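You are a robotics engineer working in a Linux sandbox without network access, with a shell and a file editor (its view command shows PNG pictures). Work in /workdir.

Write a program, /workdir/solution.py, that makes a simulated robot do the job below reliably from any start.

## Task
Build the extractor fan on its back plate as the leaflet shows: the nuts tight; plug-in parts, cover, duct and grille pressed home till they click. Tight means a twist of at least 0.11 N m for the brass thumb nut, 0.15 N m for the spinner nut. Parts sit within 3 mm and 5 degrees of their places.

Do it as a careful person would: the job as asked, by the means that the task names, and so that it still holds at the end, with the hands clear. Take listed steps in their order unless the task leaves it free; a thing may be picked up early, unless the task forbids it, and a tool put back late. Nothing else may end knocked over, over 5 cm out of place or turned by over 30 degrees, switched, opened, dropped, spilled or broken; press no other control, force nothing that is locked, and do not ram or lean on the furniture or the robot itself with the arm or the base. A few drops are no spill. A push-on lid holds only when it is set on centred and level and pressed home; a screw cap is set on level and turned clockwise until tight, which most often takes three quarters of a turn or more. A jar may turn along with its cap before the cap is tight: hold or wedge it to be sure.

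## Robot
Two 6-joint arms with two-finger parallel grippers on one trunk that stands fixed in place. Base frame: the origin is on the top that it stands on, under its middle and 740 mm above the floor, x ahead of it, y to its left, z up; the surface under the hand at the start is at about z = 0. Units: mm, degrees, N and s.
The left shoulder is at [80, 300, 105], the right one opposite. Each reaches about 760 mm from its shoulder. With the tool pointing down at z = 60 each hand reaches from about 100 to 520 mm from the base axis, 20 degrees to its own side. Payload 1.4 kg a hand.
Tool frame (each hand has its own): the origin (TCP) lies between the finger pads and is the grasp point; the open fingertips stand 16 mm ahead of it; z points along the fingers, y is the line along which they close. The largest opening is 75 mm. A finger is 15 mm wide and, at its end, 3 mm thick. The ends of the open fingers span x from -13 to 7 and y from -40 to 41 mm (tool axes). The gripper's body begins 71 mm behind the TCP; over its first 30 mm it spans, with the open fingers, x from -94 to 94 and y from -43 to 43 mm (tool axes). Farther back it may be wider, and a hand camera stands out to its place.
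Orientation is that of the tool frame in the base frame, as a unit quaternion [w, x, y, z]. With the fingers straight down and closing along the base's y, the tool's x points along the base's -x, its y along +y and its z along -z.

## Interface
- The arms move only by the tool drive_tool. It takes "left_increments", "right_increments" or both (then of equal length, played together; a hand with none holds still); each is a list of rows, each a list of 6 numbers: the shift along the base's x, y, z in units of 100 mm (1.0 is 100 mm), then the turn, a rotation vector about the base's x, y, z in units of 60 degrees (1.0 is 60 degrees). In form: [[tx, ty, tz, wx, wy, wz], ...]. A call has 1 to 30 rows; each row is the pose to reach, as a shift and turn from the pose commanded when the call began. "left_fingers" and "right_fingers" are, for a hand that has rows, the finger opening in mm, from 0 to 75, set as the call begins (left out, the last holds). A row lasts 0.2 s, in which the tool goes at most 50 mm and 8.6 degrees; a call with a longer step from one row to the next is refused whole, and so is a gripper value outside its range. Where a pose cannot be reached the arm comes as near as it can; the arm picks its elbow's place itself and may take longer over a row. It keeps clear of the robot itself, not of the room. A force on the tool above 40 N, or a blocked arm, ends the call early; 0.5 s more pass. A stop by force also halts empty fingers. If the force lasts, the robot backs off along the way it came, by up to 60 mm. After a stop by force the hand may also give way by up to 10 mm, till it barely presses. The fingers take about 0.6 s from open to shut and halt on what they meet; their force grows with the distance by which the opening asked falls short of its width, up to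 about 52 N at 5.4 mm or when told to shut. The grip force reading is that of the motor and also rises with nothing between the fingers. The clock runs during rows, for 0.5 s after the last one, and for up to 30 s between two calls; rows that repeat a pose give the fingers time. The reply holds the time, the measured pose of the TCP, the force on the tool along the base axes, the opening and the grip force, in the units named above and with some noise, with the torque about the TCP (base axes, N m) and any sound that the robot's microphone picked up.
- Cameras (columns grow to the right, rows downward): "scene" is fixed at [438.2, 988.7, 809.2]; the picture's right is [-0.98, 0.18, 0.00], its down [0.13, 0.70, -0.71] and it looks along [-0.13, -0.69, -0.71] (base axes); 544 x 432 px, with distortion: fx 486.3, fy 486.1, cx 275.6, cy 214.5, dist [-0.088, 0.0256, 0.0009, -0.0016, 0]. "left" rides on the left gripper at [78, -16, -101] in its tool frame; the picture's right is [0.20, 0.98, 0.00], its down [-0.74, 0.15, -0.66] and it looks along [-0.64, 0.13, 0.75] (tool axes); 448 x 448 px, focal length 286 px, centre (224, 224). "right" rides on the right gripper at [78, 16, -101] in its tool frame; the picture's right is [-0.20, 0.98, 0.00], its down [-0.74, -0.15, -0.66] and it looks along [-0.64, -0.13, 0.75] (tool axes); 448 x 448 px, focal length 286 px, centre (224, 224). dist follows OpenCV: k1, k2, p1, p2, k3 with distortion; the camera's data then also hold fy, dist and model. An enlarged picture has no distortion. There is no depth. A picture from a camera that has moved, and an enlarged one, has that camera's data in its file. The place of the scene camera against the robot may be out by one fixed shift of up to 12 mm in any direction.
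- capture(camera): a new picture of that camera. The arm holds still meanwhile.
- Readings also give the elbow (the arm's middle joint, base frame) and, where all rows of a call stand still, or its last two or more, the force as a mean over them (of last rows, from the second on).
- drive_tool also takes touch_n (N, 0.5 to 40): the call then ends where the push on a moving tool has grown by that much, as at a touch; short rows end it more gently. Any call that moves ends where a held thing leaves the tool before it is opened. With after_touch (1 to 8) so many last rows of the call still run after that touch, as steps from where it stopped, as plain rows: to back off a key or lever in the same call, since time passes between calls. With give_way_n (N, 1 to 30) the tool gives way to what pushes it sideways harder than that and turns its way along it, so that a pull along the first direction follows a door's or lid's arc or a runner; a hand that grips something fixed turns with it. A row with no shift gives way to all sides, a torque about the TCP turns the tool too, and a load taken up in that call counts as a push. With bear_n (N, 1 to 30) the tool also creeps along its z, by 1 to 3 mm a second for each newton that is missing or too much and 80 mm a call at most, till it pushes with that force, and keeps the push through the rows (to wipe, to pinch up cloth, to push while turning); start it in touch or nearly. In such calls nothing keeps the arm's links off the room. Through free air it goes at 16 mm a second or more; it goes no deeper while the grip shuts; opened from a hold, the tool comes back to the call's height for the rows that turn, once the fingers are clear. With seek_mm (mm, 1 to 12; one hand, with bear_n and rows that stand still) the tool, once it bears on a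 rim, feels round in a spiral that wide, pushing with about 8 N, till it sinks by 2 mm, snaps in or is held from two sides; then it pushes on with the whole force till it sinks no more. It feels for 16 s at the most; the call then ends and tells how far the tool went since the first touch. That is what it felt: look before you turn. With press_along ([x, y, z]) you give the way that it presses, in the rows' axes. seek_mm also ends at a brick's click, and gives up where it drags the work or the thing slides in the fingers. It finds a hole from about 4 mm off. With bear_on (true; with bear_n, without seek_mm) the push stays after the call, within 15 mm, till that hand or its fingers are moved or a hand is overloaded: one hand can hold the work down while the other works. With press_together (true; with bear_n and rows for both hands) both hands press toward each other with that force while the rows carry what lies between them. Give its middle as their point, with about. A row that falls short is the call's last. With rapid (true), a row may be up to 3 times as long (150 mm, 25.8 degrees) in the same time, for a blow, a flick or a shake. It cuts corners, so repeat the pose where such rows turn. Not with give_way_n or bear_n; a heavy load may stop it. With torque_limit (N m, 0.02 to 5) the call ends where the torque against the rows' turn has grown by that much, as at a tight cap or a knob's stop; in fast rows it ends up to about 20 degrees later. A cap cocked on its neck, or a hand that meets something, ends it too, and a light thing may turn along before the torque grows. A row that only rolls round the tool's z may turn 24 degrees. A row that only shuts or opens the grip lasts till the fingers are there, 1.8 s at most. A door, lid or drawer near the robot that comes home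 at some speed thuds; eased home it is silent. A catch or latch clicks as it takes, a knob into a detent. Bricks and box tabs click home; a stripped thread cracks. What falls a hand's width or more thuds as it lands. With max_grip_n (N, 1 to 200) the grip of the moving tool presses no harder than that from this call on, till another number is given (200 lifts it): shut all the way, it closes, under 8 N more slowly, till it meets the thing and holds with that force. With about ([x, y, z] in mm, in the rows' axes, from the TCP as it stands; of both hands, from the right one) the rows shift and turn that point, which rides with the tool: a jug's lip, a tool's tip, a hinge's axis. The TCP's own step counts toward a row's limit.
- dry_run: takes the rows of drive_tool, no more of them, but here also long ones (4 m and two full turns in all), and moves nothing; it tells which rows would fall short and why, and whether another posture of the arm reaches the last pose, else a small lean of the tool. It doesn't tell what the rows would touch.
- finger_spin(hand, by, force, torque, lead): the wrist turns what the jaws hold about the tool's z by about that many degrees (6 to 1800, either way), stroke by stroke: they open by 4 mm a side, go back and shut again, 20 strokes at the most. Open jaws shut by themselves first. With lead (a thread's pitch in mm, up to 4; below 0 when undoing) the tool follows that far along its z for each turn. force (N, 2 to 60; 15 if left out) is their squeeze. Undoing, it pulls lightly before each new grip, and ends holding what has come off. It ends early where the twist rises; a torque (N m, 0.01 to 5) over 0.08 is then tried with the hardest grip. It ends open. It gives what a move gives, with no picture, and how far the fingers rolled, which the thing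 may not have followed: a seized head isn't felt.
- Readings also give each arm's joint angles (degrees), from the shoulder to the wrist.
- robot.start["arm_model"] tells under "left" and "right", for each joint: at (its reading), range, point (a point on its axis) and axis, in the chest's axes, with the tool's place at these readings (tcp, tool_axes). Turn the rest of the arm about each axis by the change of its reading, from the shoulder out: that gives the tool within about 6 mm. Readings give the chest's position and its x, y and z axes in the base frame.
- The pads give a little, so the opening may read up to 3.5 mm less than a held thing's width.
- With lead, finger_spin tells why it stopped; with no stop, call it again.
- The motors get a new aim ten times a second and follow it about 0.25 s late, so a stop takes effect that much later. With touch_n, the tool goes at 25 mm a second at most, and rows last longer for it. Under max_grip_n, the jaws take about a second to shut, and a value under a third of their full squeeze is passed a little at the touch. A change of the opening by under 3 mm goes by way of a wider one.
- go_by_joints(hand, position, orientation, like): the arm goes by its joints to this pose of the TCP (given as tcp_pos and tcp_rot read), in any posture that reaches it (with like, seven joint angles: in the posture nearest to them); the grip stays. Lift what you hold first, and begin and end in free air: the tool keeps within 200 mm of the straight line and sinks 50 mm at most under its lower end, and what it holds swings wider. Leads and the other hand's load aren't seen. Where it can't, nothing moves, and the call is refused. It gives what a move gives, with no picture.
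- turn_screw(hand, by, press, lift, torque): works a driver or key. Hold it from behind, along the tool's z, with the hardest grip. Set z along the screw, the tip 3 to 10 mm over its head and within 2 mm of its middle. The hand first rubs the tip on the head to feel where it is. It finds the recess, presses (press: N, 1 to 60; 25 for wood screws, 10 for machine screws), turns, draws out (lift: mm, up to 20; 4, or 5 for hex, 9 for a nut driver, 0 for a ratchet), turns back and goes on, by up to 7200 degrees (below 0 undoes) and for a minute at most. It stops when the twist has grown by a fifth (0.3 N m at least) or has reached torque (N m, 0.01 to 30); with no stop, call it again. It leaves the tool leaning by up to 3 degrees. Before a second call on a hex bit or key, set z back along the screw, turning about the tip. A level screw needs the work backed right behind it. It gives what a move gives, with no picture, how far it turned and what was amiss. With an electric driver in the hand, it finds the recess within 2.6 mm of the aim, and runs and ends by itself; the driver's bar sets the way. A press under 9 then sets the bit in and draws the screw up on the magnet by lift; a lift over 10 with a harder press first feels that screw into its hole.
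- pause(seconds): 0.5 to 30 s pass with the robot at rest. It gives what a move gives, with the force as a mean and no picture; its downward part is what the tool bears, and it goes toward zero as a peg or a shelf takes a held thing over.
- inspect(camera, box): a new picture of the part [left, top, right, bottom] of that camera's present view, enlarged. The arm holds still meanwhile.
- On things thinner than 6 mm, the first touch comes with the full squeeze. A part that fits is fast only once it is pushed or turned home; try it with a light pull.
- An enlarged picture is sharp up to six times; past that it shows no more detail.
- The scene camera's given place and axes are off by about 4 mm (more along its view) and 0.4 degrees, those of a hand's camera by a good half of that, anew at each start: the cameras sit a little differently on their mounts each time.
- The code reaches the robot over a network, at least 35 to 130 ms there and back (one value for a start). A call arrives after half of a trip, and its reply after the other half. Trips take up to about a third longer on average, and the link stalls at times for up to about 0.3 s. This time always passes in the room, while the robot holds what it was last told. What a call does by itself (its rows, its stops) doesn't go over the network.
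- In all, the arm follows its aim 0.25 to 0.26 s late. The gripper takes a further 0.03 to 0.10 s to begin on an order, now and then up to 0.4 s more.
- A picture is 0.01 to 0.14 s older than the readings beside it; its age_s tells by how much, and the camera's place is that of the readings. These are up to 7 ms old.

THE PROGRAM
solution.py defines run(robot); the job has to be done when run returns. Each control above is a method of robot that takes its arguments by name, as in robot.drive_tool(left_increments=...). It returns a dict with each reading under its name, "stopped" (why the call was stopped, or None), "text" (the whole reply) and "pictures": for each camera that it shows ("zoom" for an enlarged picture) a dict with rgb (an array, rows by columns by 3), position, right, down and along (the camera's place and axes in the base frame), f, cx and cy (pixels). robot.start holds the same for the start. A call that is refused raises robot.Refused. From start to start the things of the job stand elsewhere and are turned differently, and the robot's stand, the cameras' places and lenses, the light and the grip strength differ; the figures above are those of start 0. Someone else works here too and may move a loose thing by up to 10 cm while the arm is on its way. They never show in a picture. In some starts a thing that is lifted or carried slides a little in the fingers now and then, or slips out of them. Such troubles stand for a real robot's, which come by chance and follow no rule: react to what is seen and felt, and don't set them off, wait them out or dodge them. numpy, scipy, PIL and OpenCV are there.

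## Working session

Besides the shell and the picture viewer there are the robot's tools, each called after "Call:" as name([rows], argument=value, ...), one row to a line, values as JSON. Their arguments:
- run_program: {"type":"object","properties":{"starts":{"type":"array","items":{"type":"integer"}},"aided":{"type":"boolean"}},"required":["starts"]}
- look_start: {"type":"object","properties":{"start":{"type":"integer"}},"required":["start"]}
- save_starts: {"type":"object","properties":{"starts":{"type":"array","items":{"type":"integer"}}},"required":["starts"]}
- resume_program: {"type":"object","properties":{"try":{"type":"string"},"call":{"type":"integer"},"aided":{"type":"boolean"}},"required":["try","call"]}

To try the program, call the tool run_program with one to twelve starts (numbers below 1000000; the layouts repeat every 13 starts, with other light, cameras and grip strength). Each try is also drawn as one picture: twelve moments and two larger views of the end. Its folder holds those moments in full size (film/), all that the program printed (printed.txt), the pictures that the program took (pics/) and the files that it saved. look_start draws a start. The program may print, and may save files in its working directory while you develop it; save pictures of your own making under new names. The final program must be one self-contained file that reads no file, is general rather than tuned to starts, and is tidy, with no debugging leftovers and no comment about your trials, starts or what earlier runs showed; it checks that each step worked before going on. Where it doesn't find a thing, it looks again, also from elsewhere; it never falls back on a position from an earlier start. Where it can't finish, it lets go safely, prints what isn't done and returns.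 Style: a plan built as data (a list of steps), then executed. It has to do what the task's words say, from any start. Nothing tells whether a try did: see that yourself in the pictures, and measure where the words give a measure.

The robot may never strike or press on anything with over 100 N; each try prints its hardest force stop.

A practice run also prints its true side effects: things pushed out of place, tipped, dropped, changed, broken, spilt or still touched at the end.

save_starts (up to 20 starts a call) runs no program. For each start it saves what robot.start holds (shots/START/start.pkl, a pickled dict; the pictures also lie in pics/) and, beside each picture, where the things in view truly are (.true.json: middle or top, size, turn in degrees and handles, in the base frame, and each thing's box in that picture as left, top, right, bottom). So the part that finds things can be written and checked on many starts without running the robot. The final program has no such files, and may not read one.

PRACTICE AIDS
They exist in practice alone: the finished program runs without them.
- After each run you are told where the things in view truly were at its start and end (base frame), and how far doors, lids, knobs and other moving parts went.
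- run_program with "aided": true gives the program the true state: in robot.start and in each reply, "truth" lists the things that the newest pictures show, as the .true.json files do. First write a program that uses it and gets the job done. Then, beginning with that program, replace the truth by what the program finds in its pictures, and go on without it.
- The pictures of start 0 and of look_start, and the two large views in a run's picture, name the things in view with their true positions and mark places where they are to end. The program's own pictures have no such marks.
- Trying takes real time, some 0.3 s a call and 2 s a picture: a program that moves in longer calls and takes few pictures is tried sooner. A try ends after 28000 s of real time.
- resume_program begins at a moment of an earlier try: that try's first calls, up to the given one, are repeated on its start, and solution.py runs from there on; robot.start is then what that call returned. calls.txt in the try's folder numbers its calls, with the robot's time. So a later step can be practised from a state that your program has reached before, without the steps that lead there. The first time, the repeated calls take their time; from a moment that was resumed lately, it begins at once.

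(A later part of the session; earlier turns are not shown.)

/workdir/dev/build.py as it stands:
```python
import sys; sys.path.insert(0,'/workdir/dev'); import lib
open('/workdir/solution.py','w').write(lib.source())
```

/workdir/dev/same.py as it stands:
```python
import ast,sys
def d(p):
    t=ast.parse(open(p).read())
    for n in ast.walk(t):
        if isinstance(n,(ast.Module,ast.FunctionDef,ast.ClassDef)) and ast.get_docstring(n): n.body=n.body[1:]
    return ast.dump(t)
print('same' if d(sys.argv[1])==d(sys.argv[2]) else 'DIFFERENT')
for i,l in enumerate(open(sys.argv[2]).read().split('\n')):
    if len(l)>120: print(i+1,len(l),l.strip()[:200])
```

```bash
cd /workdir && ls && ls src backup && diff -rq src backup/src_057; cmp solution.py backup/solution_057.py && echo same; cat dev/plansim.py
```

```text
backup
dev
mos.py
pics
runs
shots
solution.py
src
start0
backup:
solution_047.py
solution_055.py
solution_057.py
src_035b
src_040
src_044
src_045
src_050
src_051
src_054
src_055
src_057

src:
a_geometry.py
b_solids.py
c_models.py
d_vision.py
e_arm.py
f_gauge.py
g_room.py
h_grips.py
i_bench.py
j_survey.py
k_handling.py
l_fitting.py
m_plan.py
Files src/b_solids.py and backup/src_057/b_solids.py differ
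Files src/c_models.py and backup/src_057/c_models.py differ
Files src/d_vision.py and backup/src_057/d_vision.py differ
Files src/h_grips.py and backup/src_057/h_grips.py differ
Files src/k_handling.py and backup/src_057/k_handling.py differ
same
"""Planning-only simulation on random layouts."""
import sys; sys.path.insert(0,'/workdir/dev')
from xlib import *
import mock,lay
Arm.listen=lambda a,r:r; Arm.allows=lambda a,p:True
trace=[]
def pick(b,arm,part,grip):
    b.travel(arm,arm.chain.solve(grip.on(part.T,grip.back),1.0),grip.opening)
    arm.hold,arm.taken_from=grip,part; arm.held=Part(part.kind,inverse(grip.T),.8); b.loose.remove(part); arm.opening=grip.width
    trace.append('%s%d(%.0f,%.0f)'%(arm.name[0],grip.tilt,*part.T[:2,3])+('' if part.kind is b.want else part.kind.name[:4]))
def travel(b,arm,goal,fingers=None):
    if b.way(arm,goal,fingers or 0) is None: raise Trouble('no way')
    arm.q=goal
    if fingers: arm.opening=fingers
def put_down(b,arm,suits=bool):
    T=b.choose_spot(arm,suits); b.travel(arm,arm.chain.solve(b.landing(arm,T)[0])); p=b.released(arm,T); b.loose.append(p); arm.held=None; arm.opening=arm.hold.opening; return p
Fitter.pick,Fitter.travel,Fitter.put_down=pick,travel,put_down
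Fitter.find=lambda b,kind:[p for p in b.loose if p.kind is kind]
def base():
    b=offline('/workdir/runs/056_start85/s02.state'); b.robot=mock.Robot.__new__(mock.Robot)
    for a in b.arms: a.robot=b.robot; a.q=PARKED
    if not hasattr(b,'worker'): b.worker,b.helper=b.arms
    b.unseen=np.ones(len(CELLS))
    return b
def random_layout(seed):
    b=base(); rng=np.random.default_rng(seed); p,_=lay.L[rng.integers(13)]
    b.plate=standing(*p[:3]); b.leaflet=b.plate@standing(rng.uniform(-70,100),334,rng.uniform(-4,4)); b.fitted=[]; b.loose=[]
    for kind in sorted(KINDS.values(),key=lambda k:-k.bulk):
        pool=[carry(inverse(standing(*q[:3])),(x,y,0)) for q,ps in lay.L.values() for k,x,y in ps if k==kind.name[:4]]
        for _ in range(kind.count):
            while True:
                at=carry(b.plate,pool[rng.integers(len(pool))]+rng.normal(0,45,3)*(1,1,0)); part=Part(kind,standing(*at[:2],rng.uniform(0,360)),.8)
                if 130<min(norm(part.centre-(80,s*300,105)) for s in (1,-1))<646 and at[0]>0 and carry(inverse(b.plate),at)[0]<530 and carry(inverse(b.plate),at)[1]>-290 and distance_to(b.scenery()+b.walls(),carry(part.T,kind.model.cloud))>20 and not(abs((l:=carry(inverse(b.leaflet),at))[0])<250 and l[1]>-100): break
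            b.loose.append(part)
    b.table=b.known_table(); return b
def real_layout(seed):
    b=base(); rng=np.random.default_rng(seed); p,ps=lay.L[seed%13]; K={k[:4]:v for k,v in KINDS.items()}
    b.plate=standing(*p[:3]); b.leaflet=standing(*p[3:]); b.fitted=[]; b.loose=[]
    th=json.load(open(f'/workdir/shots/{seed%13}/pics/000_scene.true.json'))['things']
    for k,x,y in ps: b.loose.append(Part(K[k],standing(x,y,min(th,key=lambda t:np.hypot(t['centre'][0]-x,t['centre'][1]-y))['yaw']),.8))
    b.table=b.known_table(); return b
def nudge(b,kind,rng):
    for part in [p for p in b.loose if p.kind is kind][:1]:
        for _ in range(30):
            T=shifted(part.T,rng.uniform(40,100)*heading(rng.uniform(0,360))); at=T[:3,3]
            if 100<min(norm(at+(0,0,10)-(80,s*300,105)) for s in (1,-1))<646 and at[0]>0 and distance_to(b.scenery([part])+b.walls(),carry(T,kind.model.cloud))>12 and not(abs((l:=carry(inverse(b.leaflet),at))[0])<250 and l[1]>-100): part.T=T; break
def play(b,steps,rng=None):
    out=[]
    for step in steps:
        trace.clear(); b.want=step.kind; t=time.process_time()
        if rng: nudge(b,step.kind,rng)
        for k in range(2):
            try:
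                for a in b.arms:
                    if a.held: b.put_down(a)
                seat=b.fetch(step); arm=b.worker
                b.travel(arm,arm.chain.solve(shifted(b.plate@seat,Z*step.start)@inverse(arm.held.T),0.5)); break
            except Trouble as e: trace.append('!!'+str(e))
        else:
            trace.append('FAILED'); seat=step.seat
            for p in [p for p in b.loose if p.kind is step.kind][:not any(a.held and a.held.kind is step.kind for a in b.arms)]: b.loose.remove(p)
            for a in b.arms: a.q=PARKED
        for a in b.arms: a.held=None
        b.fitted.append(Part(step.kind,seat))
        if len(trace)>2 or 'FAILED' in trace: out.append('%s[%.0fs]: %s'%(step.name,time.process_time()-t,' '.join(trace)))
    return out
if __name__=='__main__':
    for seed in eval(sys.argv[1]):
        t=time.process_time()
        if seed<0:
            b=base(); m=next(p for p in b.loose if p.kind.name=='motor'); m.T=shifted(m.T,(-35,-30,0)); r=play(b,PLAN[3:4])
        elif seed>=1000: b=real_layout(seed); r=play(b,PLAN,np.random.default_rng(seed))
        else: b=random_layout(seed); r=play(b,PLAN)
        if r or seed%10<2: print(seed,b.plate[:2,3].round(),'%.0fs'%(time.process_time()-t),*r,sep=' | ',flush=True)
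```

```bash
cd /workdir && diff -ru backup/src_057 src -x __pycache__
```

```text
diff -ru -x __pycache__ backup/src_057/b_solids.py src/b_solids.py
--- backup/src_057/b_solids.py	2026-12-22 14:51:31.335997834 +0000
+++ src/b_solids.py	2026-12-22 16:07:53.588206751 +0000
@@ -127,11 +127,12 @@
 class Model:
     """Some solids. The first few, as many as `fine` tells, are sampled closely; `shine` is as in vivid().
 
-    The solids of the `veil` close the gaps through which an unsure body lets nothing be seen clearly.
+    The solids of the `veil` close the gaps through which an unsure body lets nothing be seen clearly. Just within
+    its outline, a wide curved wall is already nearer to the eye by its `bulge` (mm).
     """
 
-    def __init__(self, solids, fine=0, shine=0.6, veil=()):
-        self.solids, self.fine, self.shine, self.veil = solids, fine, shine, list(veil)
+    def __init__(self, solids, fine=0, shine=0.6, veil=(), bulge=0.0):
+        self.solids, self.fine, self.shine, self.veil, self.bulge = solids, fine, shine, list(veil), bulge
         self.corners = np.concatenate([s.corners for s in solids])
         self.low, self.high = self.corners.min(0), self.corners.max(0)
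         self.middle = (self.low + self.high) / 2
diff -ru -x __pycache__ backup/src_057/c_models.py src/c_models.py
--- backup/src_057/c_models.py	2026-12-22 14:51:31.336181374 +0000
+++ src/c_models.py	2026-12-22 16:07:53.588300441 +0000
@@ -71,7 +71,7 @@
     "spinner nut": Model([Round(12.6, 0, 14, VENT, (86, 88, 86), top_radius=13.05, bevel=1.4, step=1),
                           Round(13.3, 14, 20, VENT, VENT, top_radius=8.2, bevel=0.5, step=1),
                           Round(4.9, -0.1, 1, BLACK, step=1)], shine=0.92),
-    "duct": Model([Round(62.5, 0, 92, WHITE, bore=59.35, bevel=0.5)]),
+    "duct": Model([Round(62.5, 0, 92, WHITE, bore=59.35, bevel=0.5)], bulge=12),
     "grille": grille_model(),
 }
 PLATE = plate_model()
diff -ru -x __pycache__ backup/src_057/d_vision.py src/d_vision.py
--- backup/src_057/d_vision.py	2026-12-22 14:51:31.336161894 +0000
+++ src/d_vision.py	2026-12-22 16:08:09.743305014 +0000
@@ -110,7 +110,7 @@
     rays = unit(np.concatenate([point + s * aside[:, None] * across for s in (-1, 1)]) - eye)
     depth, tones, which = (a.reshape(2, len(point), *a.shape[1:]) for a in cast([body] + others, eye, rays))
     contrast = np.nan_to_num(vivid(tones[1] - tones[0], body.model.shine))
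-    slack = 4 * aside + 1
+    slack = 4 * aside + 1 + body.model.bulge * (which[1] < 0)
     plain = ((which[0] == owner) & (depth > distance - slack).all(0) & (norm(contrast) > 0.12)
              & ((faces == 1) | (depth[1] < distance + slack)))
     weight = np.minimum(norm(contrast) / 0.4, 1) * np.where(faces == 2, 1 / (1.5 + 2 * bevel), 1)
diff -ru -x __pycache__ backup/src_057/h_grips.py src/h_grips.py
--- backup/src_057/h_grips.py	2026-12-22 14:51:31.336274914 +0000
+++ src/h_grips.py	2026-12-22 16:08:09.744813107 +0000
@@ -6,8 +6,9 @@
 class Hold:
     """A place to grip a part: where the fingertips' middle goes, the way they close and the width.
 
-    Fingers that come askew by some degrees turn the part by so much as they shut. A curved wall settles in the
-    middle of the pads, which lies some mm `aside` of their tips. A hold that costs over 10 serves only to carry.
+    Fingers that come askew by some degrees turn the part by so much as they shut. A tube's wall settles in the
+    middle of the pads, which lies some mm `aside` of their tips; the more they lean, the wider and higher they
+    must come to pass its rim, and the more they draw it in. A hold that costs over 10 serves only to carry.
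     """
     at: tuple
     closing: np.ndarray
@@ -127,7 +128,7 @@
 
 @dataclass(eq=False)
 class Grip:
-    """The tool's pose in a part's frame, and how far back along the fingers its approach begins.
+    """The tool's pose in a part's frame, the opening for its approach, and how far back along the fingers that begins.
 
     The part is put down again with the vector `lands` of its frame pointing up, and comes to rest with `ends` so.
     """
@@ -135,6 +136,7 @@
     T: np.ndarray
     tilt: float
     width: float
+    opening: int
     back: float
     cost: float
     askew: np.ndarray
@@ -145,10 +147,6 @@
     def only_to_carry(self):
         return self.cost - abs(self.tilt) > 10
 
-    @property
-    def opening(self):
-        return round(np.clip(self.width + 16 + abs(yaw_of(self.askew)), 32, 75))
-
     def on(self, T, back=0.0):
         """The pose of the open hand at a part that stands at T, or so far back along the fingers."""
         return backed(T @ self.askew @ self.T, back)
@@ -167,16 +165,20 @@
 
 def tilted_grips(kind, hold, up):
     """The grips at a hold on a part in whose frame `up` points up, tilted about the line along which they close."""
-    closing, at, fallen = hold.closing, np.array(hold.at, float), up[2] < 0.5
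+    closing, at, fallen, tube = hold.closing, np.array(hold.at, float), up[2] < 0.5, hold.aside != 0
     if fallen:
         at[2] = max(at[2], kind.centre[2])
     for tilt in TILTS if abs(closing @ up) < 0.01 and not (fallen and hold.skew) else ():
         R = np.c_[np.cross(closing, up), closing, up] @ turn(Y * tilt) @ DOWN
         tcp = at - R @ (hold.aside, 0, TIP - 4)
-        tcp += up * (at @ up - 5 * fallen - min((tcp + R @ (x, 0, TIP)) @ up for x in (FINGER[0][1], 7)))
+        rise = -5 if fallen else tube * (tilt / 20) ** 2
+        tcp += up * (at @ up + rise - min((tcp + R @ (x, 0, TIP)) @ up for x in (FINGER[0][1], 7)))
         back = min(((kind.model.corners - at) @ up).max() + 15, 38) / -(R[:, 2] @ up)
-        askew = pose(at, turn(Z * hold.skew)) @ inverse(pose(at))
-        yield Grip(kind, pose(tcp, R), tilt, hold.width, back, abs(tilt) + hold.cost + 100 * fallen, askew, up, up)
+        draw = tube * 12 * (R[:, 2] - up * (R[:, 2] @ up))
+        askew = pose(at - draw, turn(Z * hold.skew)) @ inverse(pose(at))
+        opening = round(np.clip(hold.width + 16 + abs(tilt if tube else hold.skew), 32, 75))
+        cost = abs(tilt) + hold.cost + 100 * fallen
+        yield Grip(kind, pose(tcp + draw, R), tilt, hold.width, opening, back, cost, askew, up, up)
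 
 
 def righted(grip):
diff -ru -x __pycache__ backup/src_057/k_handling.py src/k_handling.py
--- backup/src_057/k_handling.py	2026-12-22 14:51:31.336290104 +0000
+++ src/k_handling.py	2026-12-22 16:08:09.745680068 +0000
@@ -44,7 +44,7 @@
 
     def __init__(self, robot):
         super().__init__(robot)
-        self.failed_grips = []
+        self.failed_grips, self.failed_spots = [], []
 
     def grip_cost(self, arm, part, grip, but=(), least=3.0):
         """The cost of a grip where the part stands: room, the camera's sight of it, and failures of like grips."""
@@ -172,12 +172,14 @@
     def free_spots(self, arm, kind):
         """Places for a part on the table, those first that are roomy and handy for this arm and the worker."""
         radius, height = kind.model.high[1:]
-        things, merits, spots, side = self.scenery(), {}, [], self.worker.chain.side
+        things, fixtures, side = self.scenery() + self.failed_spots, self.fixtures(), self.worker.chain.side
+        merits, spots = {}, []
         for x, y in product(range(100, 601, 20), side * np.arange(-300, 561, 20)):
             points = np.array([[x, y, 4.0], [x, y, 20.0]])
             reaches = norm(points[0] - [self.worker.chain.base, arm.chain.base])
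             if reaches.max() < 640 and self.table.distance(points[0] - 50 * Z) < -20:
-                room = distance_to(things, points, radius, 70 + height / 3)
+                room = min(distance_to(things, points, radius, 70 + height / 3),
+                           distance_to(fixtures, points, radius + 30, 100))
                 awkward = np.maximum(0, abs(reaches - 320) - 70) @ (0.4, 0.2) + abs(y - 100 * side) / 30
                 if room > 15:
                     merits[x, y] = room - awkward - 50 * (room < 15 + height / 4)
@@ -224,6 +226,9 @@
         self.slide(arm, shifted(goal, Z * 3))
         arm.lower(arm.trim(shifted(goal, -2 * Z), held.T[:3, 3], 3.0, lean=1.0, turn_within=3.0, above=5.0))
         self.check_hold(arm)
+        if (arm.tool @ held.T - T)[2, 3] > 8 and len(self.failed_spots) < 3:
+            self.failed_spots.append(Body(held.kind.model, T))
+            raise Trouble(f"the {held.kind.name} does not get down to the table")
         part = self.released(arm, arm.tool @ held.T)
         self.loose.append(part)
         self.let_go(arm, grip.opening)
```

```bash
cd /workdir && sed -i 's/    b.unseen=np.ones(len(CELLS))/    b.unseen=np.ones(len(CELLS)); b.failed_spots=[]/' dev/plansim.py && (timeout 550 python dev/plansim.py "list(range(1000,1060,2))" > /tmp/ps1.txt 2>&1 & timeout 550 python dev/plansim.py "list(range(1001,1060,2))" > /tmp/ps2.txt 2>&1; wait); cut -c1-260 /tmp/ps1.txt /tmp/ps2.txt
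```

```text
1000 | [424. 169.] | 20s
1010 | [425. 100.] | 12s
1020 | [378. 223.] | 13s
1030 | [424.  99.] | 20s
1040 | [425. 169.] | 13s
1042 | [389. 133.] | 16s | grommet[3s]: l-31(603,218)duct l-31(628,220) l0(160,40)
1050 | [460. 134.] | 17s | grommet[1s]: !!no hand can grip the grommet !!no hand can grip the grommet FAILED
1054 | [380. 319.] | 13s | grommet[3s]: l8(458,530)duct l-38(581,622) l0(220,120)
1001 | [425. 169.] | 18s
1003 | [389. 133.] | 18s | grommet[3s]: l-31(603,218)duct l-31(611,209) l0(160,40)
1011 | [460. 134.] | 18s
1015 | [380. 319.] | 14s | grommet[3s]: l8(458,530)duct l-38(571,601) l0(220,120)
1021 | [425.  99.] | 14s
1031 | [381. 221.] | 16s
1037 | [460. 134.] | 18s | grommet[2s]: l-41(683,253)duct l-38(657,166) l0(420,320)
1041 | [380. 319.] | 19s | thumb nut[4s]: l8(458,530)duct l0(422,529) l-15(220,120)
1051 | [380. 221.] | 12s
```

```bash
cd /workdir && cat dev/exp_duct.py; cat src/k_handling.py
```

```text
import sys; sys.path.insert(0,'/workdir/dev')
import wrap as W
from xlib import *
P=list(W.PLAN); W.S.PLAN=[P[13]]
done=[]
@W.hook(Fitter,'fetch')
def _(old,b,step):
    arm=b.worker
    while len(done)<3:
        done.append(1)
        d=b.find(step.kind)[0]; b.park(b.helper)
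        want=(-47,-53,-62)[len(done)-1]
        g=b.choose_grip(arm,d,lambda g:0.0 if g.tilt<=want else np.inf)
        W.log('EXP before',tru(arm,'duct'))
        b.pick(arm,d,g)
        W.log('EXP held',tru(arm,'duct'))
        out=unit((d.centre-arm.chain.base)*(1,1,0))
        for by in ((45,40,35,30,25,20,15,10,0) if len(done)==3 else (0,)):
            T=shifted(d.T,by*out)
            if arm.chain.solve(b.landing(arm,T)[1],2.5) is not None: break
        b.choose_spot=lambda arm,suits:T
        try: b.put_down(arm)
        finally: del b.choose_spot
        b.park(arm)
    return old(b,step)
def run(robot):
    W.go(robot)


# ---------------------------------------------------------------------------------------------- handling

# Ways in which a part may have slid or swung between the fingers.
SLIPS = np.array([[x, 0, z, 0, 0, 0] for x, z in ((0, 0), (0, 5), (0, -4), (5, 0), (-5, 0), (0, 10), (0, 15))]
                 + [[swing / 15, 0, 0, 0, swing, 0] for swing in (7, -7, 14, -14, 21, -21)])
PINCH = np.array([0, 0, TIP - 4])


def by_cost(options, *costs):
    """Yields options of finite cost, the cheapest first. Their costs add up, and are reckoned only as needed."""
    queue = [(0.0, k, 0) for k in range(len(options))]
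    while queue:
        total, k, stage = heappop(queue)
        if stage == len(costs):
            yield options[k]
        elif (total := total + costs[stage](options[k])) < np.inf:
            heappush(queue, (total, k, stage + 1))


def posture_cost(chain, q):
    """Grows as joints come near their limits, and as the hand comes near the foot of an arm."""
    hand = carry(chain.tool(q), [(-22, 0, -76), (-66, 0, -95)])
    feet = np.c_[np.full(2, 60), 300 * np.sign(hand[:, 1]), np.minimum(hand[:, 2], 92)]
    return np.maximum(0, 10 - room_of(q)).sum() + abs(q[5]) / 25 + 2 * max(0, 145 - norm(hand - feet).min())


def way_cost(space, poses, least):
    """The cost of passing through some poses of the tool; infinite if one is out of reach or has too little room."""
    joints = [space.arm.chain.solve(T, min(3.0, 2 * least)) for T in poses]
    if any(q is None for q in joints):
        return np.inf
    clear = np.inf
    for q in joints:
        clear = min(clear, space.measure(q)[0])
        if clear < least:
            return np.inf
    return max(posture_cost(space.arm.chain, q) for q in joints) + 40 / (clear + 1)


class Handler(Surveyor):
    """Picks parts up and puts them down."""

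    def __init__(self, robot):
        super().__init__(robot)
        self.failed_grips, self.failed_spots = [], []

    def grip_cost(self, arm, part, grip, but=(), least=3.0):
        """The cost of a grip where the part stands: room, the camera's sight of it, and failures of like grips."""
        poses = [grip.on(part.T, grip.back * share) for share in (0, 0.5, 1)]
        space = self.space(arm, grip.opening, [part, *but], False)
        cost = way_cost(space, poses, least)
        if cost == np.inf:
            return cost
        eye = carry(poses[-1], arm.chain.mount[:3, 3])
        sights = carry(part.T, part.kind.model.cloud[::5]) - eye
        hidden = (cast(space.bodies, eye, unit(sights))[0] < norm(sights) - 2).mean()
        alike = sum(hand is arm and norm(gap(T, poses[0])) < 25 for hand, T in self.failed_grips)
        return cost + 120 * hidden ** 2 + 20 * alike

    def choose_grip(self, arm, part, onward=lambda grip: 0.0, but=(), least=3.0):
        """The best grip on a loose part, or None; onward tells the cost of what is to follow with a grip."""
        def own_cost(grip):
            return grip.cost if arm.chain.solve(grip.on(part.T)) is not None and grip.fits else np.inf

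        grips = by_cost(grips_of(part.kind, tuple(part.up.round(4) + 0.0)), own_cost, onward,
                        lambda grip: self.grip_cost(arm, part, grip, but, least))
        refusals = 0
        for grip in grips:
            before, at = (arm.chain.solve(grip.on(part.T, back)) for back in (grip.back, 0))
            space = replace(self.space(arm, grip.opening, [part, *but]), load=Body(part.kind.model, inverse(grip.T)))
            away = space.route(before, PARKED)
            if away and arm.allows([*np.linspace(arm.q, PARKED, 12), *away[::-1], before, at]):
                return grip
            refusals += 1 if away else 8
            if refusals > 30:
                break
        return None

    def choose_hand(self, part, **terms):
        """The arm that grips a part best, and its grip."""
        options = [(arm, self.choose_grip(arm, part, **terms)) for arm in self.arms]
        return min((option for option in options if option[1]), key=lambda option: option[1].cost, default=(None, None))

    def fit_held(self, arm, view, others, prior, spans, slip=SLIPS[0]):
        """Fits the held part to a picture, as if it had slipped so. Gives its pose in the hand, and the match."""
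        tool = arm.tool
        result = fit([view], arm.camera, [arm.held.body(tool)], [self.hand(arm)] + others, tool @ pose(PINCH),
                     prior, spans, slip)
        return inverse(tool) @ result.move @ tool @ arm.held.T, result.match

    def watch_held(self, arm, view, others):
        """Follows the held part if it has crept, slid or swung between the fingers. Gives how well it matches."""
        self.check_hold(arm)
        held = arm.held
        match = self.fit_held(arm, view, others, [0.01] * 6, [0.8])[1]
        for share, gain, prior, spans, slips in ((0.7, 0.1, [0.2, 0.2, 0.2, 0.2, 0.5, 0.2], [1.5, 1, 0.6], SLIPS[:1]),
                                                 (0.6, 0.25, [1, 0.5, 3, 0.5, 5, 0.5], [4, 2.5, 1.5, 1, 0.6], SLIPS)):
            if match < share * held.merit:
                T, better = max((self.fit_held(arm, view, others, prior, spans, slip) for slip in slips),
                                key=lambda fit: fit[1])
                if better > match + gain:
                    held.T, match = T, better
        return match

    def held_view(self, arm):
        corners = arm.held.kind.model.corners
        return self.close_view(arm, carry(arm.tool @ arm.held.T, np.vstack([corners - 5, corners + 5])))

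    def doubt(self, part, spread):
        """Takes note that a loose part may be anywhere within about so many mm."""
        part.merit, self.unseen = LIKELY, np.maximum(self.unseen, 3 * around(part.T[:3, 3], spread))

    def reach_for(self, arm, part, grip):
        """Brings the open hand before a loose part and measures it from there. Gives its pose."""
        name, planned = part.kind.name, grip.on(part.T)
        self.travel(arm, arm.chain.solve(grip.on(part.T, grip.back), 1.0), grip.opening)
        T, rise, result = self.measure_loose(arm, part, 14)
        there = result.merit(1.3) > POOR
        if there:
            part.T, part.merit = T, 1.0
        elif result.count > 20:
            self.doubt(part, 70)
        self.notice(self.look(arm))
        if not there or part not in self.loose:
            self.failed_grips.append((arm, planned))
            raise Trouble(f"the {name} is not where it was")
        part.merit = 0.7
        if norm(gap(planned, grip.on(part.T))) > 20 or self.grip_cost(arm, part, grip, least=0.5) == np.inf:
            raise Trouble(f"the {name} needs another grip")
        return shifted(T, Z * rise)

    def pick(self, arm, part, grip):
        """Grips a loose part and lifts it clear; one that cannot be made out in the fingers is set back."""
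        T = self.reach_for(arm, part, grip)
        self.slide(arm, shifted(grip.on(T), Z * 3))
        shoulder = arm.trim(grip.on(T), PINCH, 0.6, lean=0.7, turn_within=1.0, above=2.0)
        if norm((carry(arm.tool, PINCH) - carry(grip.on(T), PINCH))[:2]) > 4:
            self.failed_grips.append((arm, grip.on(part.T)))
            raise Trouble(f"the fingers do not get to the {part.kind.name}")
        arm.lower(shoulder)
        arm.grip(grip.width + 3, 2)
        arm.grip(0, 4, max_grip_n=200)
        arm.hold, arm.taken_from, taken_at = grip, part, arm.tool
        if max(1.2, grip.width - 5) < arm.opening < grip.width + 3:
            arm.held = Part(part.kind, inverse(taken_at) @ T @ grip.askew, 0.8)
            arm.held.T[1, 3] = inverse(grip.T)[1, 3]
            self.loose.remove(part)
            self.slide(arm, backed(taken_at, grip.back))
            view, others = self.held_view(arm), self.scenery(unsure=True)
            arm.held.T = self.fit_held(arm, view, others, [3, 1.5, 2, 0.7, 1.5, 1.5],
                                       [4, 2.5, 2, 1.5, 1, 1, 0.6, 0.6])[0]
            arm.held.merit = self.watch_held(arm, view, others)
            if arm.held.merit > POOR:
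                return
            self.slide(arm, taken_at, 6.0)
            self.loose.append(part)
        self.failed_grips.append((arm, grip.on(part.T)))
        self.doubt(part, 50)
        self.let_go(arm, grip.opening)
        raise Trouble(f"the fingers have no good hold on the {part.kind.name}")

    def let_go(self, arm, opening):
        """Opens the fingers and draws them back."""
        arm.relax()
        arm.held = None
        arm.grip(max(arm.opening, arm.hold.width) + 1, 3)
        arm.grip(opening, 2)
        self.slide(arm, backed(arm.tool, arm.hold.back))

    def free_spots(self, arm, kind):
        """Places for a part on the table, those first that are roomy and handy for this arm and the worker."""
        radius, height = kind.model.high[1:]
        things, fixtures, side = self.scenery() + self.failed_spots, self.fixtures(), self.worker.chain.side
        merits, spots = {}, []
        for x, y in product(range(100, 601, 20), side * np.arange(-300, 561, 20)):
            points = np.array([[x, y, 4.0], [x, y, 20.0]])
            reaches = norm(points[0] - [self.worker.chain.base, arm.chain.base])
            if reaches.max() < 640 and self.table.distance(points[0] - 50 * Z) < -20:
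                room = min(distance_to(things, points, radius, 70 + height / 3),
                           distance_to(fixtures, points, radius + 30, 100))
                awkward = np.maximum(0, abs(reaches - 320) - 70) @ (0.4, 0.2) + abs(y - 100 * side) / 30
                if room > 15:
                    merits[x, y] = room - awkward - 50 * (room < 15 + height / 4)
        for x, y in sorted(merits, key=merits.get, reverse=True):
            if all(norm(spot - (x, y)) > 35 for spot in spots):
                spots.append(np.array([x, y]))
        return spots

    def landing(self, arm, T):
        """The tool's poses before and as it stands the held part at T."""
        return [backed(T @ inverse(arm.held.T), back) for back in (arm.hold.back, 0)]

    def choose_spot(self, arm, suits):
        """The pose in which to let the held part go: where it suits, else where the worker gets it, else anywhere."""
        kind, grip, before = arm.held.kind, arm.hold, arm.taken_from
        space = replace(self.space(arm, grip.opening, loaded=False), floor=-np.inf)
        spots, R = self.free_spots(arm, kind)[:80] + [before.centre], levelled(before.T[:3, :3], grip.lands)
        for R, test, least in ((R, suits, 8.0), (R, partial(self.choose_grip, self.worker), 3.0), (R, bool, 3.0),
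                               (before.T[:3, :3], bool, 3.0)):
            for spot in spots:
                places = [kind.resting(turn(Z * yaw) @ R, spot) for yaw in range(0, 360, 15)]
                places = by_cost(places, lambda T: way_cost(space, self.landing(arm, T), least))
                for T in islice(places, 4 if R[2, 2] > 0.5 else None):
                    above, at = map(arm.chain.solve, self.landing(arm, T))
                    if test(self.released(arm, T)) and self.way(arm, above, beyond=[at]):
                        return T
        raise Trouble(f"there is no free spot for the {kind.name}")

    def released(self, arm, T):
        """The held part as it comes to rest when it is let go at a pose."""
        up = max(arm.hold.ends, arm.taken_from.up, key=lambda up: up @ T[2, :3])
        return Part(arm.held.kind, arm.held.kind.settled(T, up), 0.7)

    def put_down(self, arm, suits=bool):
        """Sets the held part down on a free spot where it suits. Gives the part as it rests there."""
        held, grip = arm.held, arm.hold
        T = self.choose_spot(arm, suits)
        self.travel(arm, arm.chain.solve(self.landing(arm, T)[0]))
        self.watch_held(arm, self.held_view(arm), self.scenery(unsure=True))
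        self.notice(self.look(arm))
        goal = self.landing(arm, T)[1]
        if way_cost(replace(self.space(arm, grip.opening), floor=-np.inf), [goal], 1.0) == np.inf:
            raise Trouble(f"the spot for the {held.kind.name} will not do")
        self.slide(arm, shifted(goal, Z * 3))
        arm.lower(arm.trim(shifted(goal, -2 * Z), held.T[:3, 3], 3.0, lean=1.0, turn_within=3.0, above=5.0))
        self.check_hold(arm)
        if (arm.tool @ held.T - T)[2, 3] > 8 and len(self.failed_spots) < 3:
            self.failed_spots.append(Body(held.kind.model, T))
            raise Trouble(f"the {held.kind.name} does not get down to the table")
        part = self.released(arm, arm.tool @ held.T)
        self.loose.append(part)
        self.let_go(arm, grip.opening)
        return part

    def move(self, arm, part, grip, suits):
        """Takes a loose part to a free spot, if it can be to one where it suits. Gives the part as it rests there."""
        self.park(self.other(arm))
        self.pick(arm, part, grip)
        self.park(arm)
        moved = self.put_down(arm, suits)
        if part.kind in self.fallen:
            self.fallen[part.kind] = moved.T[:3, 2]
        self.park(self.helper)
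        return moved

    def bring_near(self, part, suits, patience=2):
        """Moves a loose part to where it suits, by one hand or by both in turn; parts that are in the way go first."""
        self.park(self.worker)
        arm, grip = self.choose_hand(part)
        if grip is None and patience:
            arm, grip = self.choose_hand(part, but=self.loose, least=1.0)
            for other in [other for other in self.loose if grip and other is not part]:
                if self.grip_cost(arm, part, grip, [rest for rest in self.loose if rest is not other], 1.0) == np.inf:
                    self.bring_near(other, lambda moved: norm(moved.T[:2, 3] - part.T[:2, 3]) > 150, patience - 1)
        if grip is None:
            arm, grip = self.choose_hand(part, least=1.0)
        if grip is None:
            self.doubt(part, 70)
            raise Trouble(f"no hand can grip the {part.kind.name}")
        part = self.move(arm, part, grip, suits)
        if arm is self.helper and part.upright and not suits(part) and (grip := self.choose_grip(self.worker, part)):
            self.move(self.worker, part, grip, suits)

    def uncover(self, kind):
        """Finds the loose parts of a kind after the largest part, which may hide one, has been moved."""
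        for large in sorted(self.loose, key=lambda part: -part.kind.bulk)[:1]:
            self.unseen = np.maximum(self.unseen, 3 * around(large.centre, 100))
            self.bring_near(large, lambda moved: norm(moved.centre - large.centre) > 150)
        parts = self.find(kind)
        if not parts:
            raise Stuck(f"no {kind.name} is to be seen")
        return parts
```

```bash
cd /workdir && python dev/build.py && python dev/same.py solution.py solution.py; cp solution.py backup/solution_060cand.py; wc -l solution.py; cp dev/exp_duct.py solution.py
```

```text
same
2590 solution.py
```

Call:
run_program(starts=[9,12,10,7], aided=true)

```text
start 9: the program ran to its end; ended at 329 s after 226 calls; force stops 0; side effects: none; picture: runs/059_start9/film.png
truly, at the start (base frame, mm): motor grommet middle [422.0, 301.0, 5.0], turned 180.0 degrees; motor grommet middle [533.0, 183.0, 5.0], turned 163.0 degrees; motor grommet middle [173.0, -4.0, 5.0], turned -51.0 degrees; fan motor middle [347.0, 349.0, 39.0], turned 109.0 degrees; impeller middle [363.0, -139.0, 15.0], turned 71.0 degrees; brass thumb nut middle [307.0, 178.0, 11.0], turned -27.0 degrees; brass thumb nut middle [397.0, 250.0, 11.0], turned 116.0 degrees; brass thumb nut middle [217.0, -10.0, 11.0], turned -74.0 degrees; spinner nut middle [292.0, 231.0, 10.0], turned 161.0 degrees; motor capacitor middle [110.0, 120.0, 16.0], turned 104.0 degrees; timer module middle [290.0, -18.0, 15.0], turned -90.0 degrees; damp sensor middle [220.0, 163.0, 13.0], turned 15.0 degrees; wiring cover middle [140.0, -120.0, 21.0], turned -67.0 degrees; fan duct middle [712.0, 193.0, 46.0], turned -47.0 degrees; fan grille middle [492.0, 429.0, 12.0], turned -28.0 degrees;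 fan leaflet middle [620.0, -186.0, 133.0], turned -137.0 degrees
truly, at the end (base frame, mm): motor grommet middle [422.0, 301.0, 5.0], turned 180.0 degrees; motor grommet middle [533.0, 183.0, 5.0], turned 163.0 degrees; motor grommet middle [173.0, -4.0, 5.0], turned -51.0 degrees; fan motor middle [347.0, 349.0, 39.0], turned 109.0 degrees; impeller middle [363.0, -139.0, 15.0], turned 71.0 degrees; brass thumb nut middle [307.0, 178.0, 11.0], turned -27.0 degrees; brass thumb nut middle [397.0, 250.0, 11.0], turned 116.0 degrees; brass thumb nut middle [217.0, -10.0, 11.0], turned -74.0 degrees; spinner nut middle [292.0, 231.0, 10.0], turned 161.0 degrees; motor capacitor middle [110.0, 120.0, 16.0], turned 104.0 degrees; timer module middle [290.0, -18.0, 15.0], turned -90.0 degrees; damp sensor middle [220.0, 163.0, 13.0], turned 15.0 degrees; wiring cover middle [140.0, -120.0, 21.0], turned -67.0 degrees; fan duct middle [424.0, 99.0, 64.0], turned -156.0 degrees; fan grille middle [492.0, 429.0, 12.0], turned -28.0 degrees; fan leaflet middle [620.0, -186.0, 133.0], turned -137.0 degrees
Trying again: the spot for the duct will not do.

start 12: the program ran to its end; ended at 459 s after 283 calls; force stops 0; side effects: none; picture: runs/059_start12/film.png
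truly, at the start (base frame, mm): motor grommet middle [386.0, 330.0, 5.0], turned -52.0 degrees; motor grommet middle [140.0, -33.0, 5.0], turned 22.0 degrees; fan motor middle [230.0, 85.0, 39.0], turned -128.0 degrees; impeller middle [313.0, -66.0, 15.0], turned 36.0 degrees; brass thumb nut middle [175.0, 140.0, 11.0], turned 78.0 degrees; brass thumb nut middle [533.0, 99.0, 11.0], turned -141.0 degrees; brass thumb nut middle [510.0, 278.0, 11.0], turned 36.0 degrees; spinner nut middle [376.0, 432.0, 10.0], turned -110.0 degrees; motor capacitor middle [468.0, -7.0, 16.0], turned 174.0 degrees; timer module middle [97.0, -113.0, 15.0], turned -46.0 degrees; damp sensor middle [98.0, 27.0, 13.0], turned -119.0 degrees; wiring cover middle [173.0, -185.0, 21.0], turned -54.0 degrees; fan duct middle [718.0, 274.0, 46.0], turned -150.0 degrees; fan grille middle [606.0, 440.0, 12.0], turned -18.0 degrees; fan leaflet middle [600.0, -76.0, 133.0], turned -134.0 degrees
truly, at the end (base frame, mm): motor grommet middle [230.0, 200.0, 5.0], turned 165.0 degrees; motor grommet middle [140.0, -33.0, 5.0], turned 22.0 degrees; fan motor middle [230.0, 85.0, 39.0], turned -128.0 degrees; impeller middle [313.0, -66.0, 15.0], turned 36.0 degrees; brass thumb nut middle [175.0, 140.0, 11.0], turned 78.0 degrees; brass thumb nut middle [533.0, 99.0, 11.0], turned -141.0 degrees; brass thumb nut middle [510.0, 278.0, 11.0], turned 36.0 degrees; spinner nut middle [376.0, 432.0, 10.0], turned -110.0 degrees; motor capacitor middle [468.0, -7.0, 16.0], turned 174.0 degrees; timer module middle [97.0, -113.0, 15.0], turned -46.0 degrees; damp sensor middle [98.0, 27.0, 13.0], turned -119.0 degrees; wiring cover middle [173.0, -185.0, 21.0], turned -54.0 degrees; fan duct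 middle [424.0, 170.0, 64.0], turned 69.0 degrees; fan grille middle [606.0, 440.0, 12.0], turned -18.0 degrees; fan leaflet middle [600.0, -76.0, 133.0], turned -134.0 degrees

start 10: the program ran to its end; ended at 389 s after 256 calls; force stops 0; side effects: none; picture: runs/059_start10/film.png
truly, at the start (base frame, mm): motor grommet middle [195.0, 209.0, 5.0], turned 104.0 degrees; motor grommet middle [644.0, 101.0, 5.0], turned 135.0 degrees; motor grommet middle [389.0, 253.0, 5.0], turned 117.0 degrees; fan motor middle [197.0, 17.0, 39.0], turned 14.0 degrees; impeller middle [462.0, -73.0, 15.0], turned -52.0 degrees; brass thumb nut middle [616.0, 53.0, 11.0], turned 9.0 degrees; brass thumb nut middle [512.0, 4.0, 11.0], turned -32.0 degrees; brass thumb nut middle [344.0, 275.0, 11.0], turned 140.0 degrees; spinner nut middle [327.0, 0.0, 10.0], turned -94.0 degrees; motor capacitor middle [306.0, 150.0, 16.0], turned -42.0 degrees; timer module middle [371.0, -121.0, 15.0], turned -123.0 degrees; damp sensor middle [297.0, -114.0, 13.0], turned 77.0 degrees; wiring cover middle [238.0, -232.0, 21.0], turned 73.0 degrees; fan duct middle [684.0, 253.0, 46.0], turned 136.0 degrees; fan grille middle [544.0, 370.0, 12.0], turned 108.0 degrees; fan leaflet middle [685.0, -112.0, 133.0], turned -138.0 degrees
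truly, at the end (base frame, mm): motor grommet middle [195.0, 209.0, 5.0], turned 104.0 degrees; motor grommet middle [644.0, 101.0, 5.0], turned 135.0 degrees; motor grommet middle [389.0, 253.0, 5.0], turned 117.0 degrees; fan motor middle [197.0, 17.0, 39.0], turned 14.0 degrees; impeller middle [462.0, -73.0, 15.0], turned -52.0 degrees; brass thumb nut middle [616.0, 53.0, 11.0], turned 9.0 degrees; brass thumb nut middle [512.0, 4.0, 11.0], turned -32.0 degrees; brass thumb nut middle [344.0, 275.0, 11.0], turned 140.0 degrees; spinner nut middle [327.0, 0.0, 10.0], turned -94.0 degrees; motor capacitor middle [306.0, 150.0, 16.0], turned -42.0 degrees; timer module middle [371.0, -121.0, 15.0], turned -123.0 degrees; damp sensor middle [297.0, -114.0, 13.0], turned 77.0 degrees; wiring cover middle [238.0, -232.0, 21.0], turned 73.0 degrees; fan duct middle [460.0, 134.0, 64.0], turned 5.0 degrees; fan grille middle [544.0, 370.0, 12.0], turned 108.0 degrees

start 7: the program ran to its end; ended at 388 s after 238 calls; force stops 0; side effects: none; picture: runs/059_start7/film.png
truly, at the start (base frame, mm): motor grommet middle [391.0, 259.0, 5.0], turned 9.0 degrees; motor grommet middle [259.0, 128.0, 5.0], turned 92.0 degrees; motor grommet middle [251.0, 230.0, 5.0], turned -171.0 degrees; fan motor middle [499.0, -43.0, 39.0], turned 46.0 degrees; impeller middle [346.0, -138.0, 15.0], turned 52.0 degrees; brass thumb nut middle [111.0, -29.0, 11.0], turned -100.0 degrees; brass thumb nut middle [305.0, 258.0, 11.0], turned 157.0 degrees; brass thumb nut middle [189.0, 132.0, 11.0], turned 165.0 degrees; spinner nut middle [217.0, 2.0, 10.0], turned 110.0 degrees; motor capacitor middle [149.0, -117.0, 16.0], turned -101.0 degrees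; timer module middle [16.0, -136.0, 15.0], turned 108.0 degrees; damp sensor middle [312.0, -309.0, 13.0], turned 175.0 degrees; wiring cover middle [240.0, -68.0, 21.0], turned 133.0 degrees; fan duct middle [665.0, 217.0, 46.0], turned 163.0 degrees; fan grille middle [545.0, 432.0, 12.0], turned 158.0 degrees; fan leaflet middle [628.0, -166.0, 133.0], turned -139.0 degrees
truly, at the end (base frame, mm): motor grommet middle [391.0, 259.0, 5.0], turned 9.0 degrees; motor grommet middle [259.0, 128.0, 5.0], turned 92.0 degrees; motor grommet middle [251.0, 230.0, 5.0], turned -171.0 degrees; fan motor middle [499.0, -43.0, 39.0], turned 46.0 degrees; impeller middle [346.0, -138.0, 15.0], turned 52.0 degrees; brass thumb nut middle [111.0, -29.0, 11.0], turned -100.0 degrees; brass thumb nut middle [305.0, 258.0, 11.0], turned 157.0 degrees; brass thumb nut middle [189.0, 132.0, 11.0], turned 165.0 degrees; spinner nut middle [217.0, 2.0, 10.0], turned 110.0 degrees; motor capacitor middle [149.0, -117.0, 16.0], turned -101.0 degrees; timer module middle [16.0, -136.0, 15.0], turned 108.0 degrees; damp sensor middle [312.0, -309.0, 13.0], turned 175.0 degrees; wiring cover middle [240.0, -68.0, 21.0], turned 133.0 degrees; fan duct middle [424.0, 99.0, 64.0], turned 142.0 degrees; fan grille middle [545.0, 432.0, 12.0], turned 158.0 degrees; fan leaflet middle [628.0, -166.0, 133.0], turned -139.0 degrees
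```

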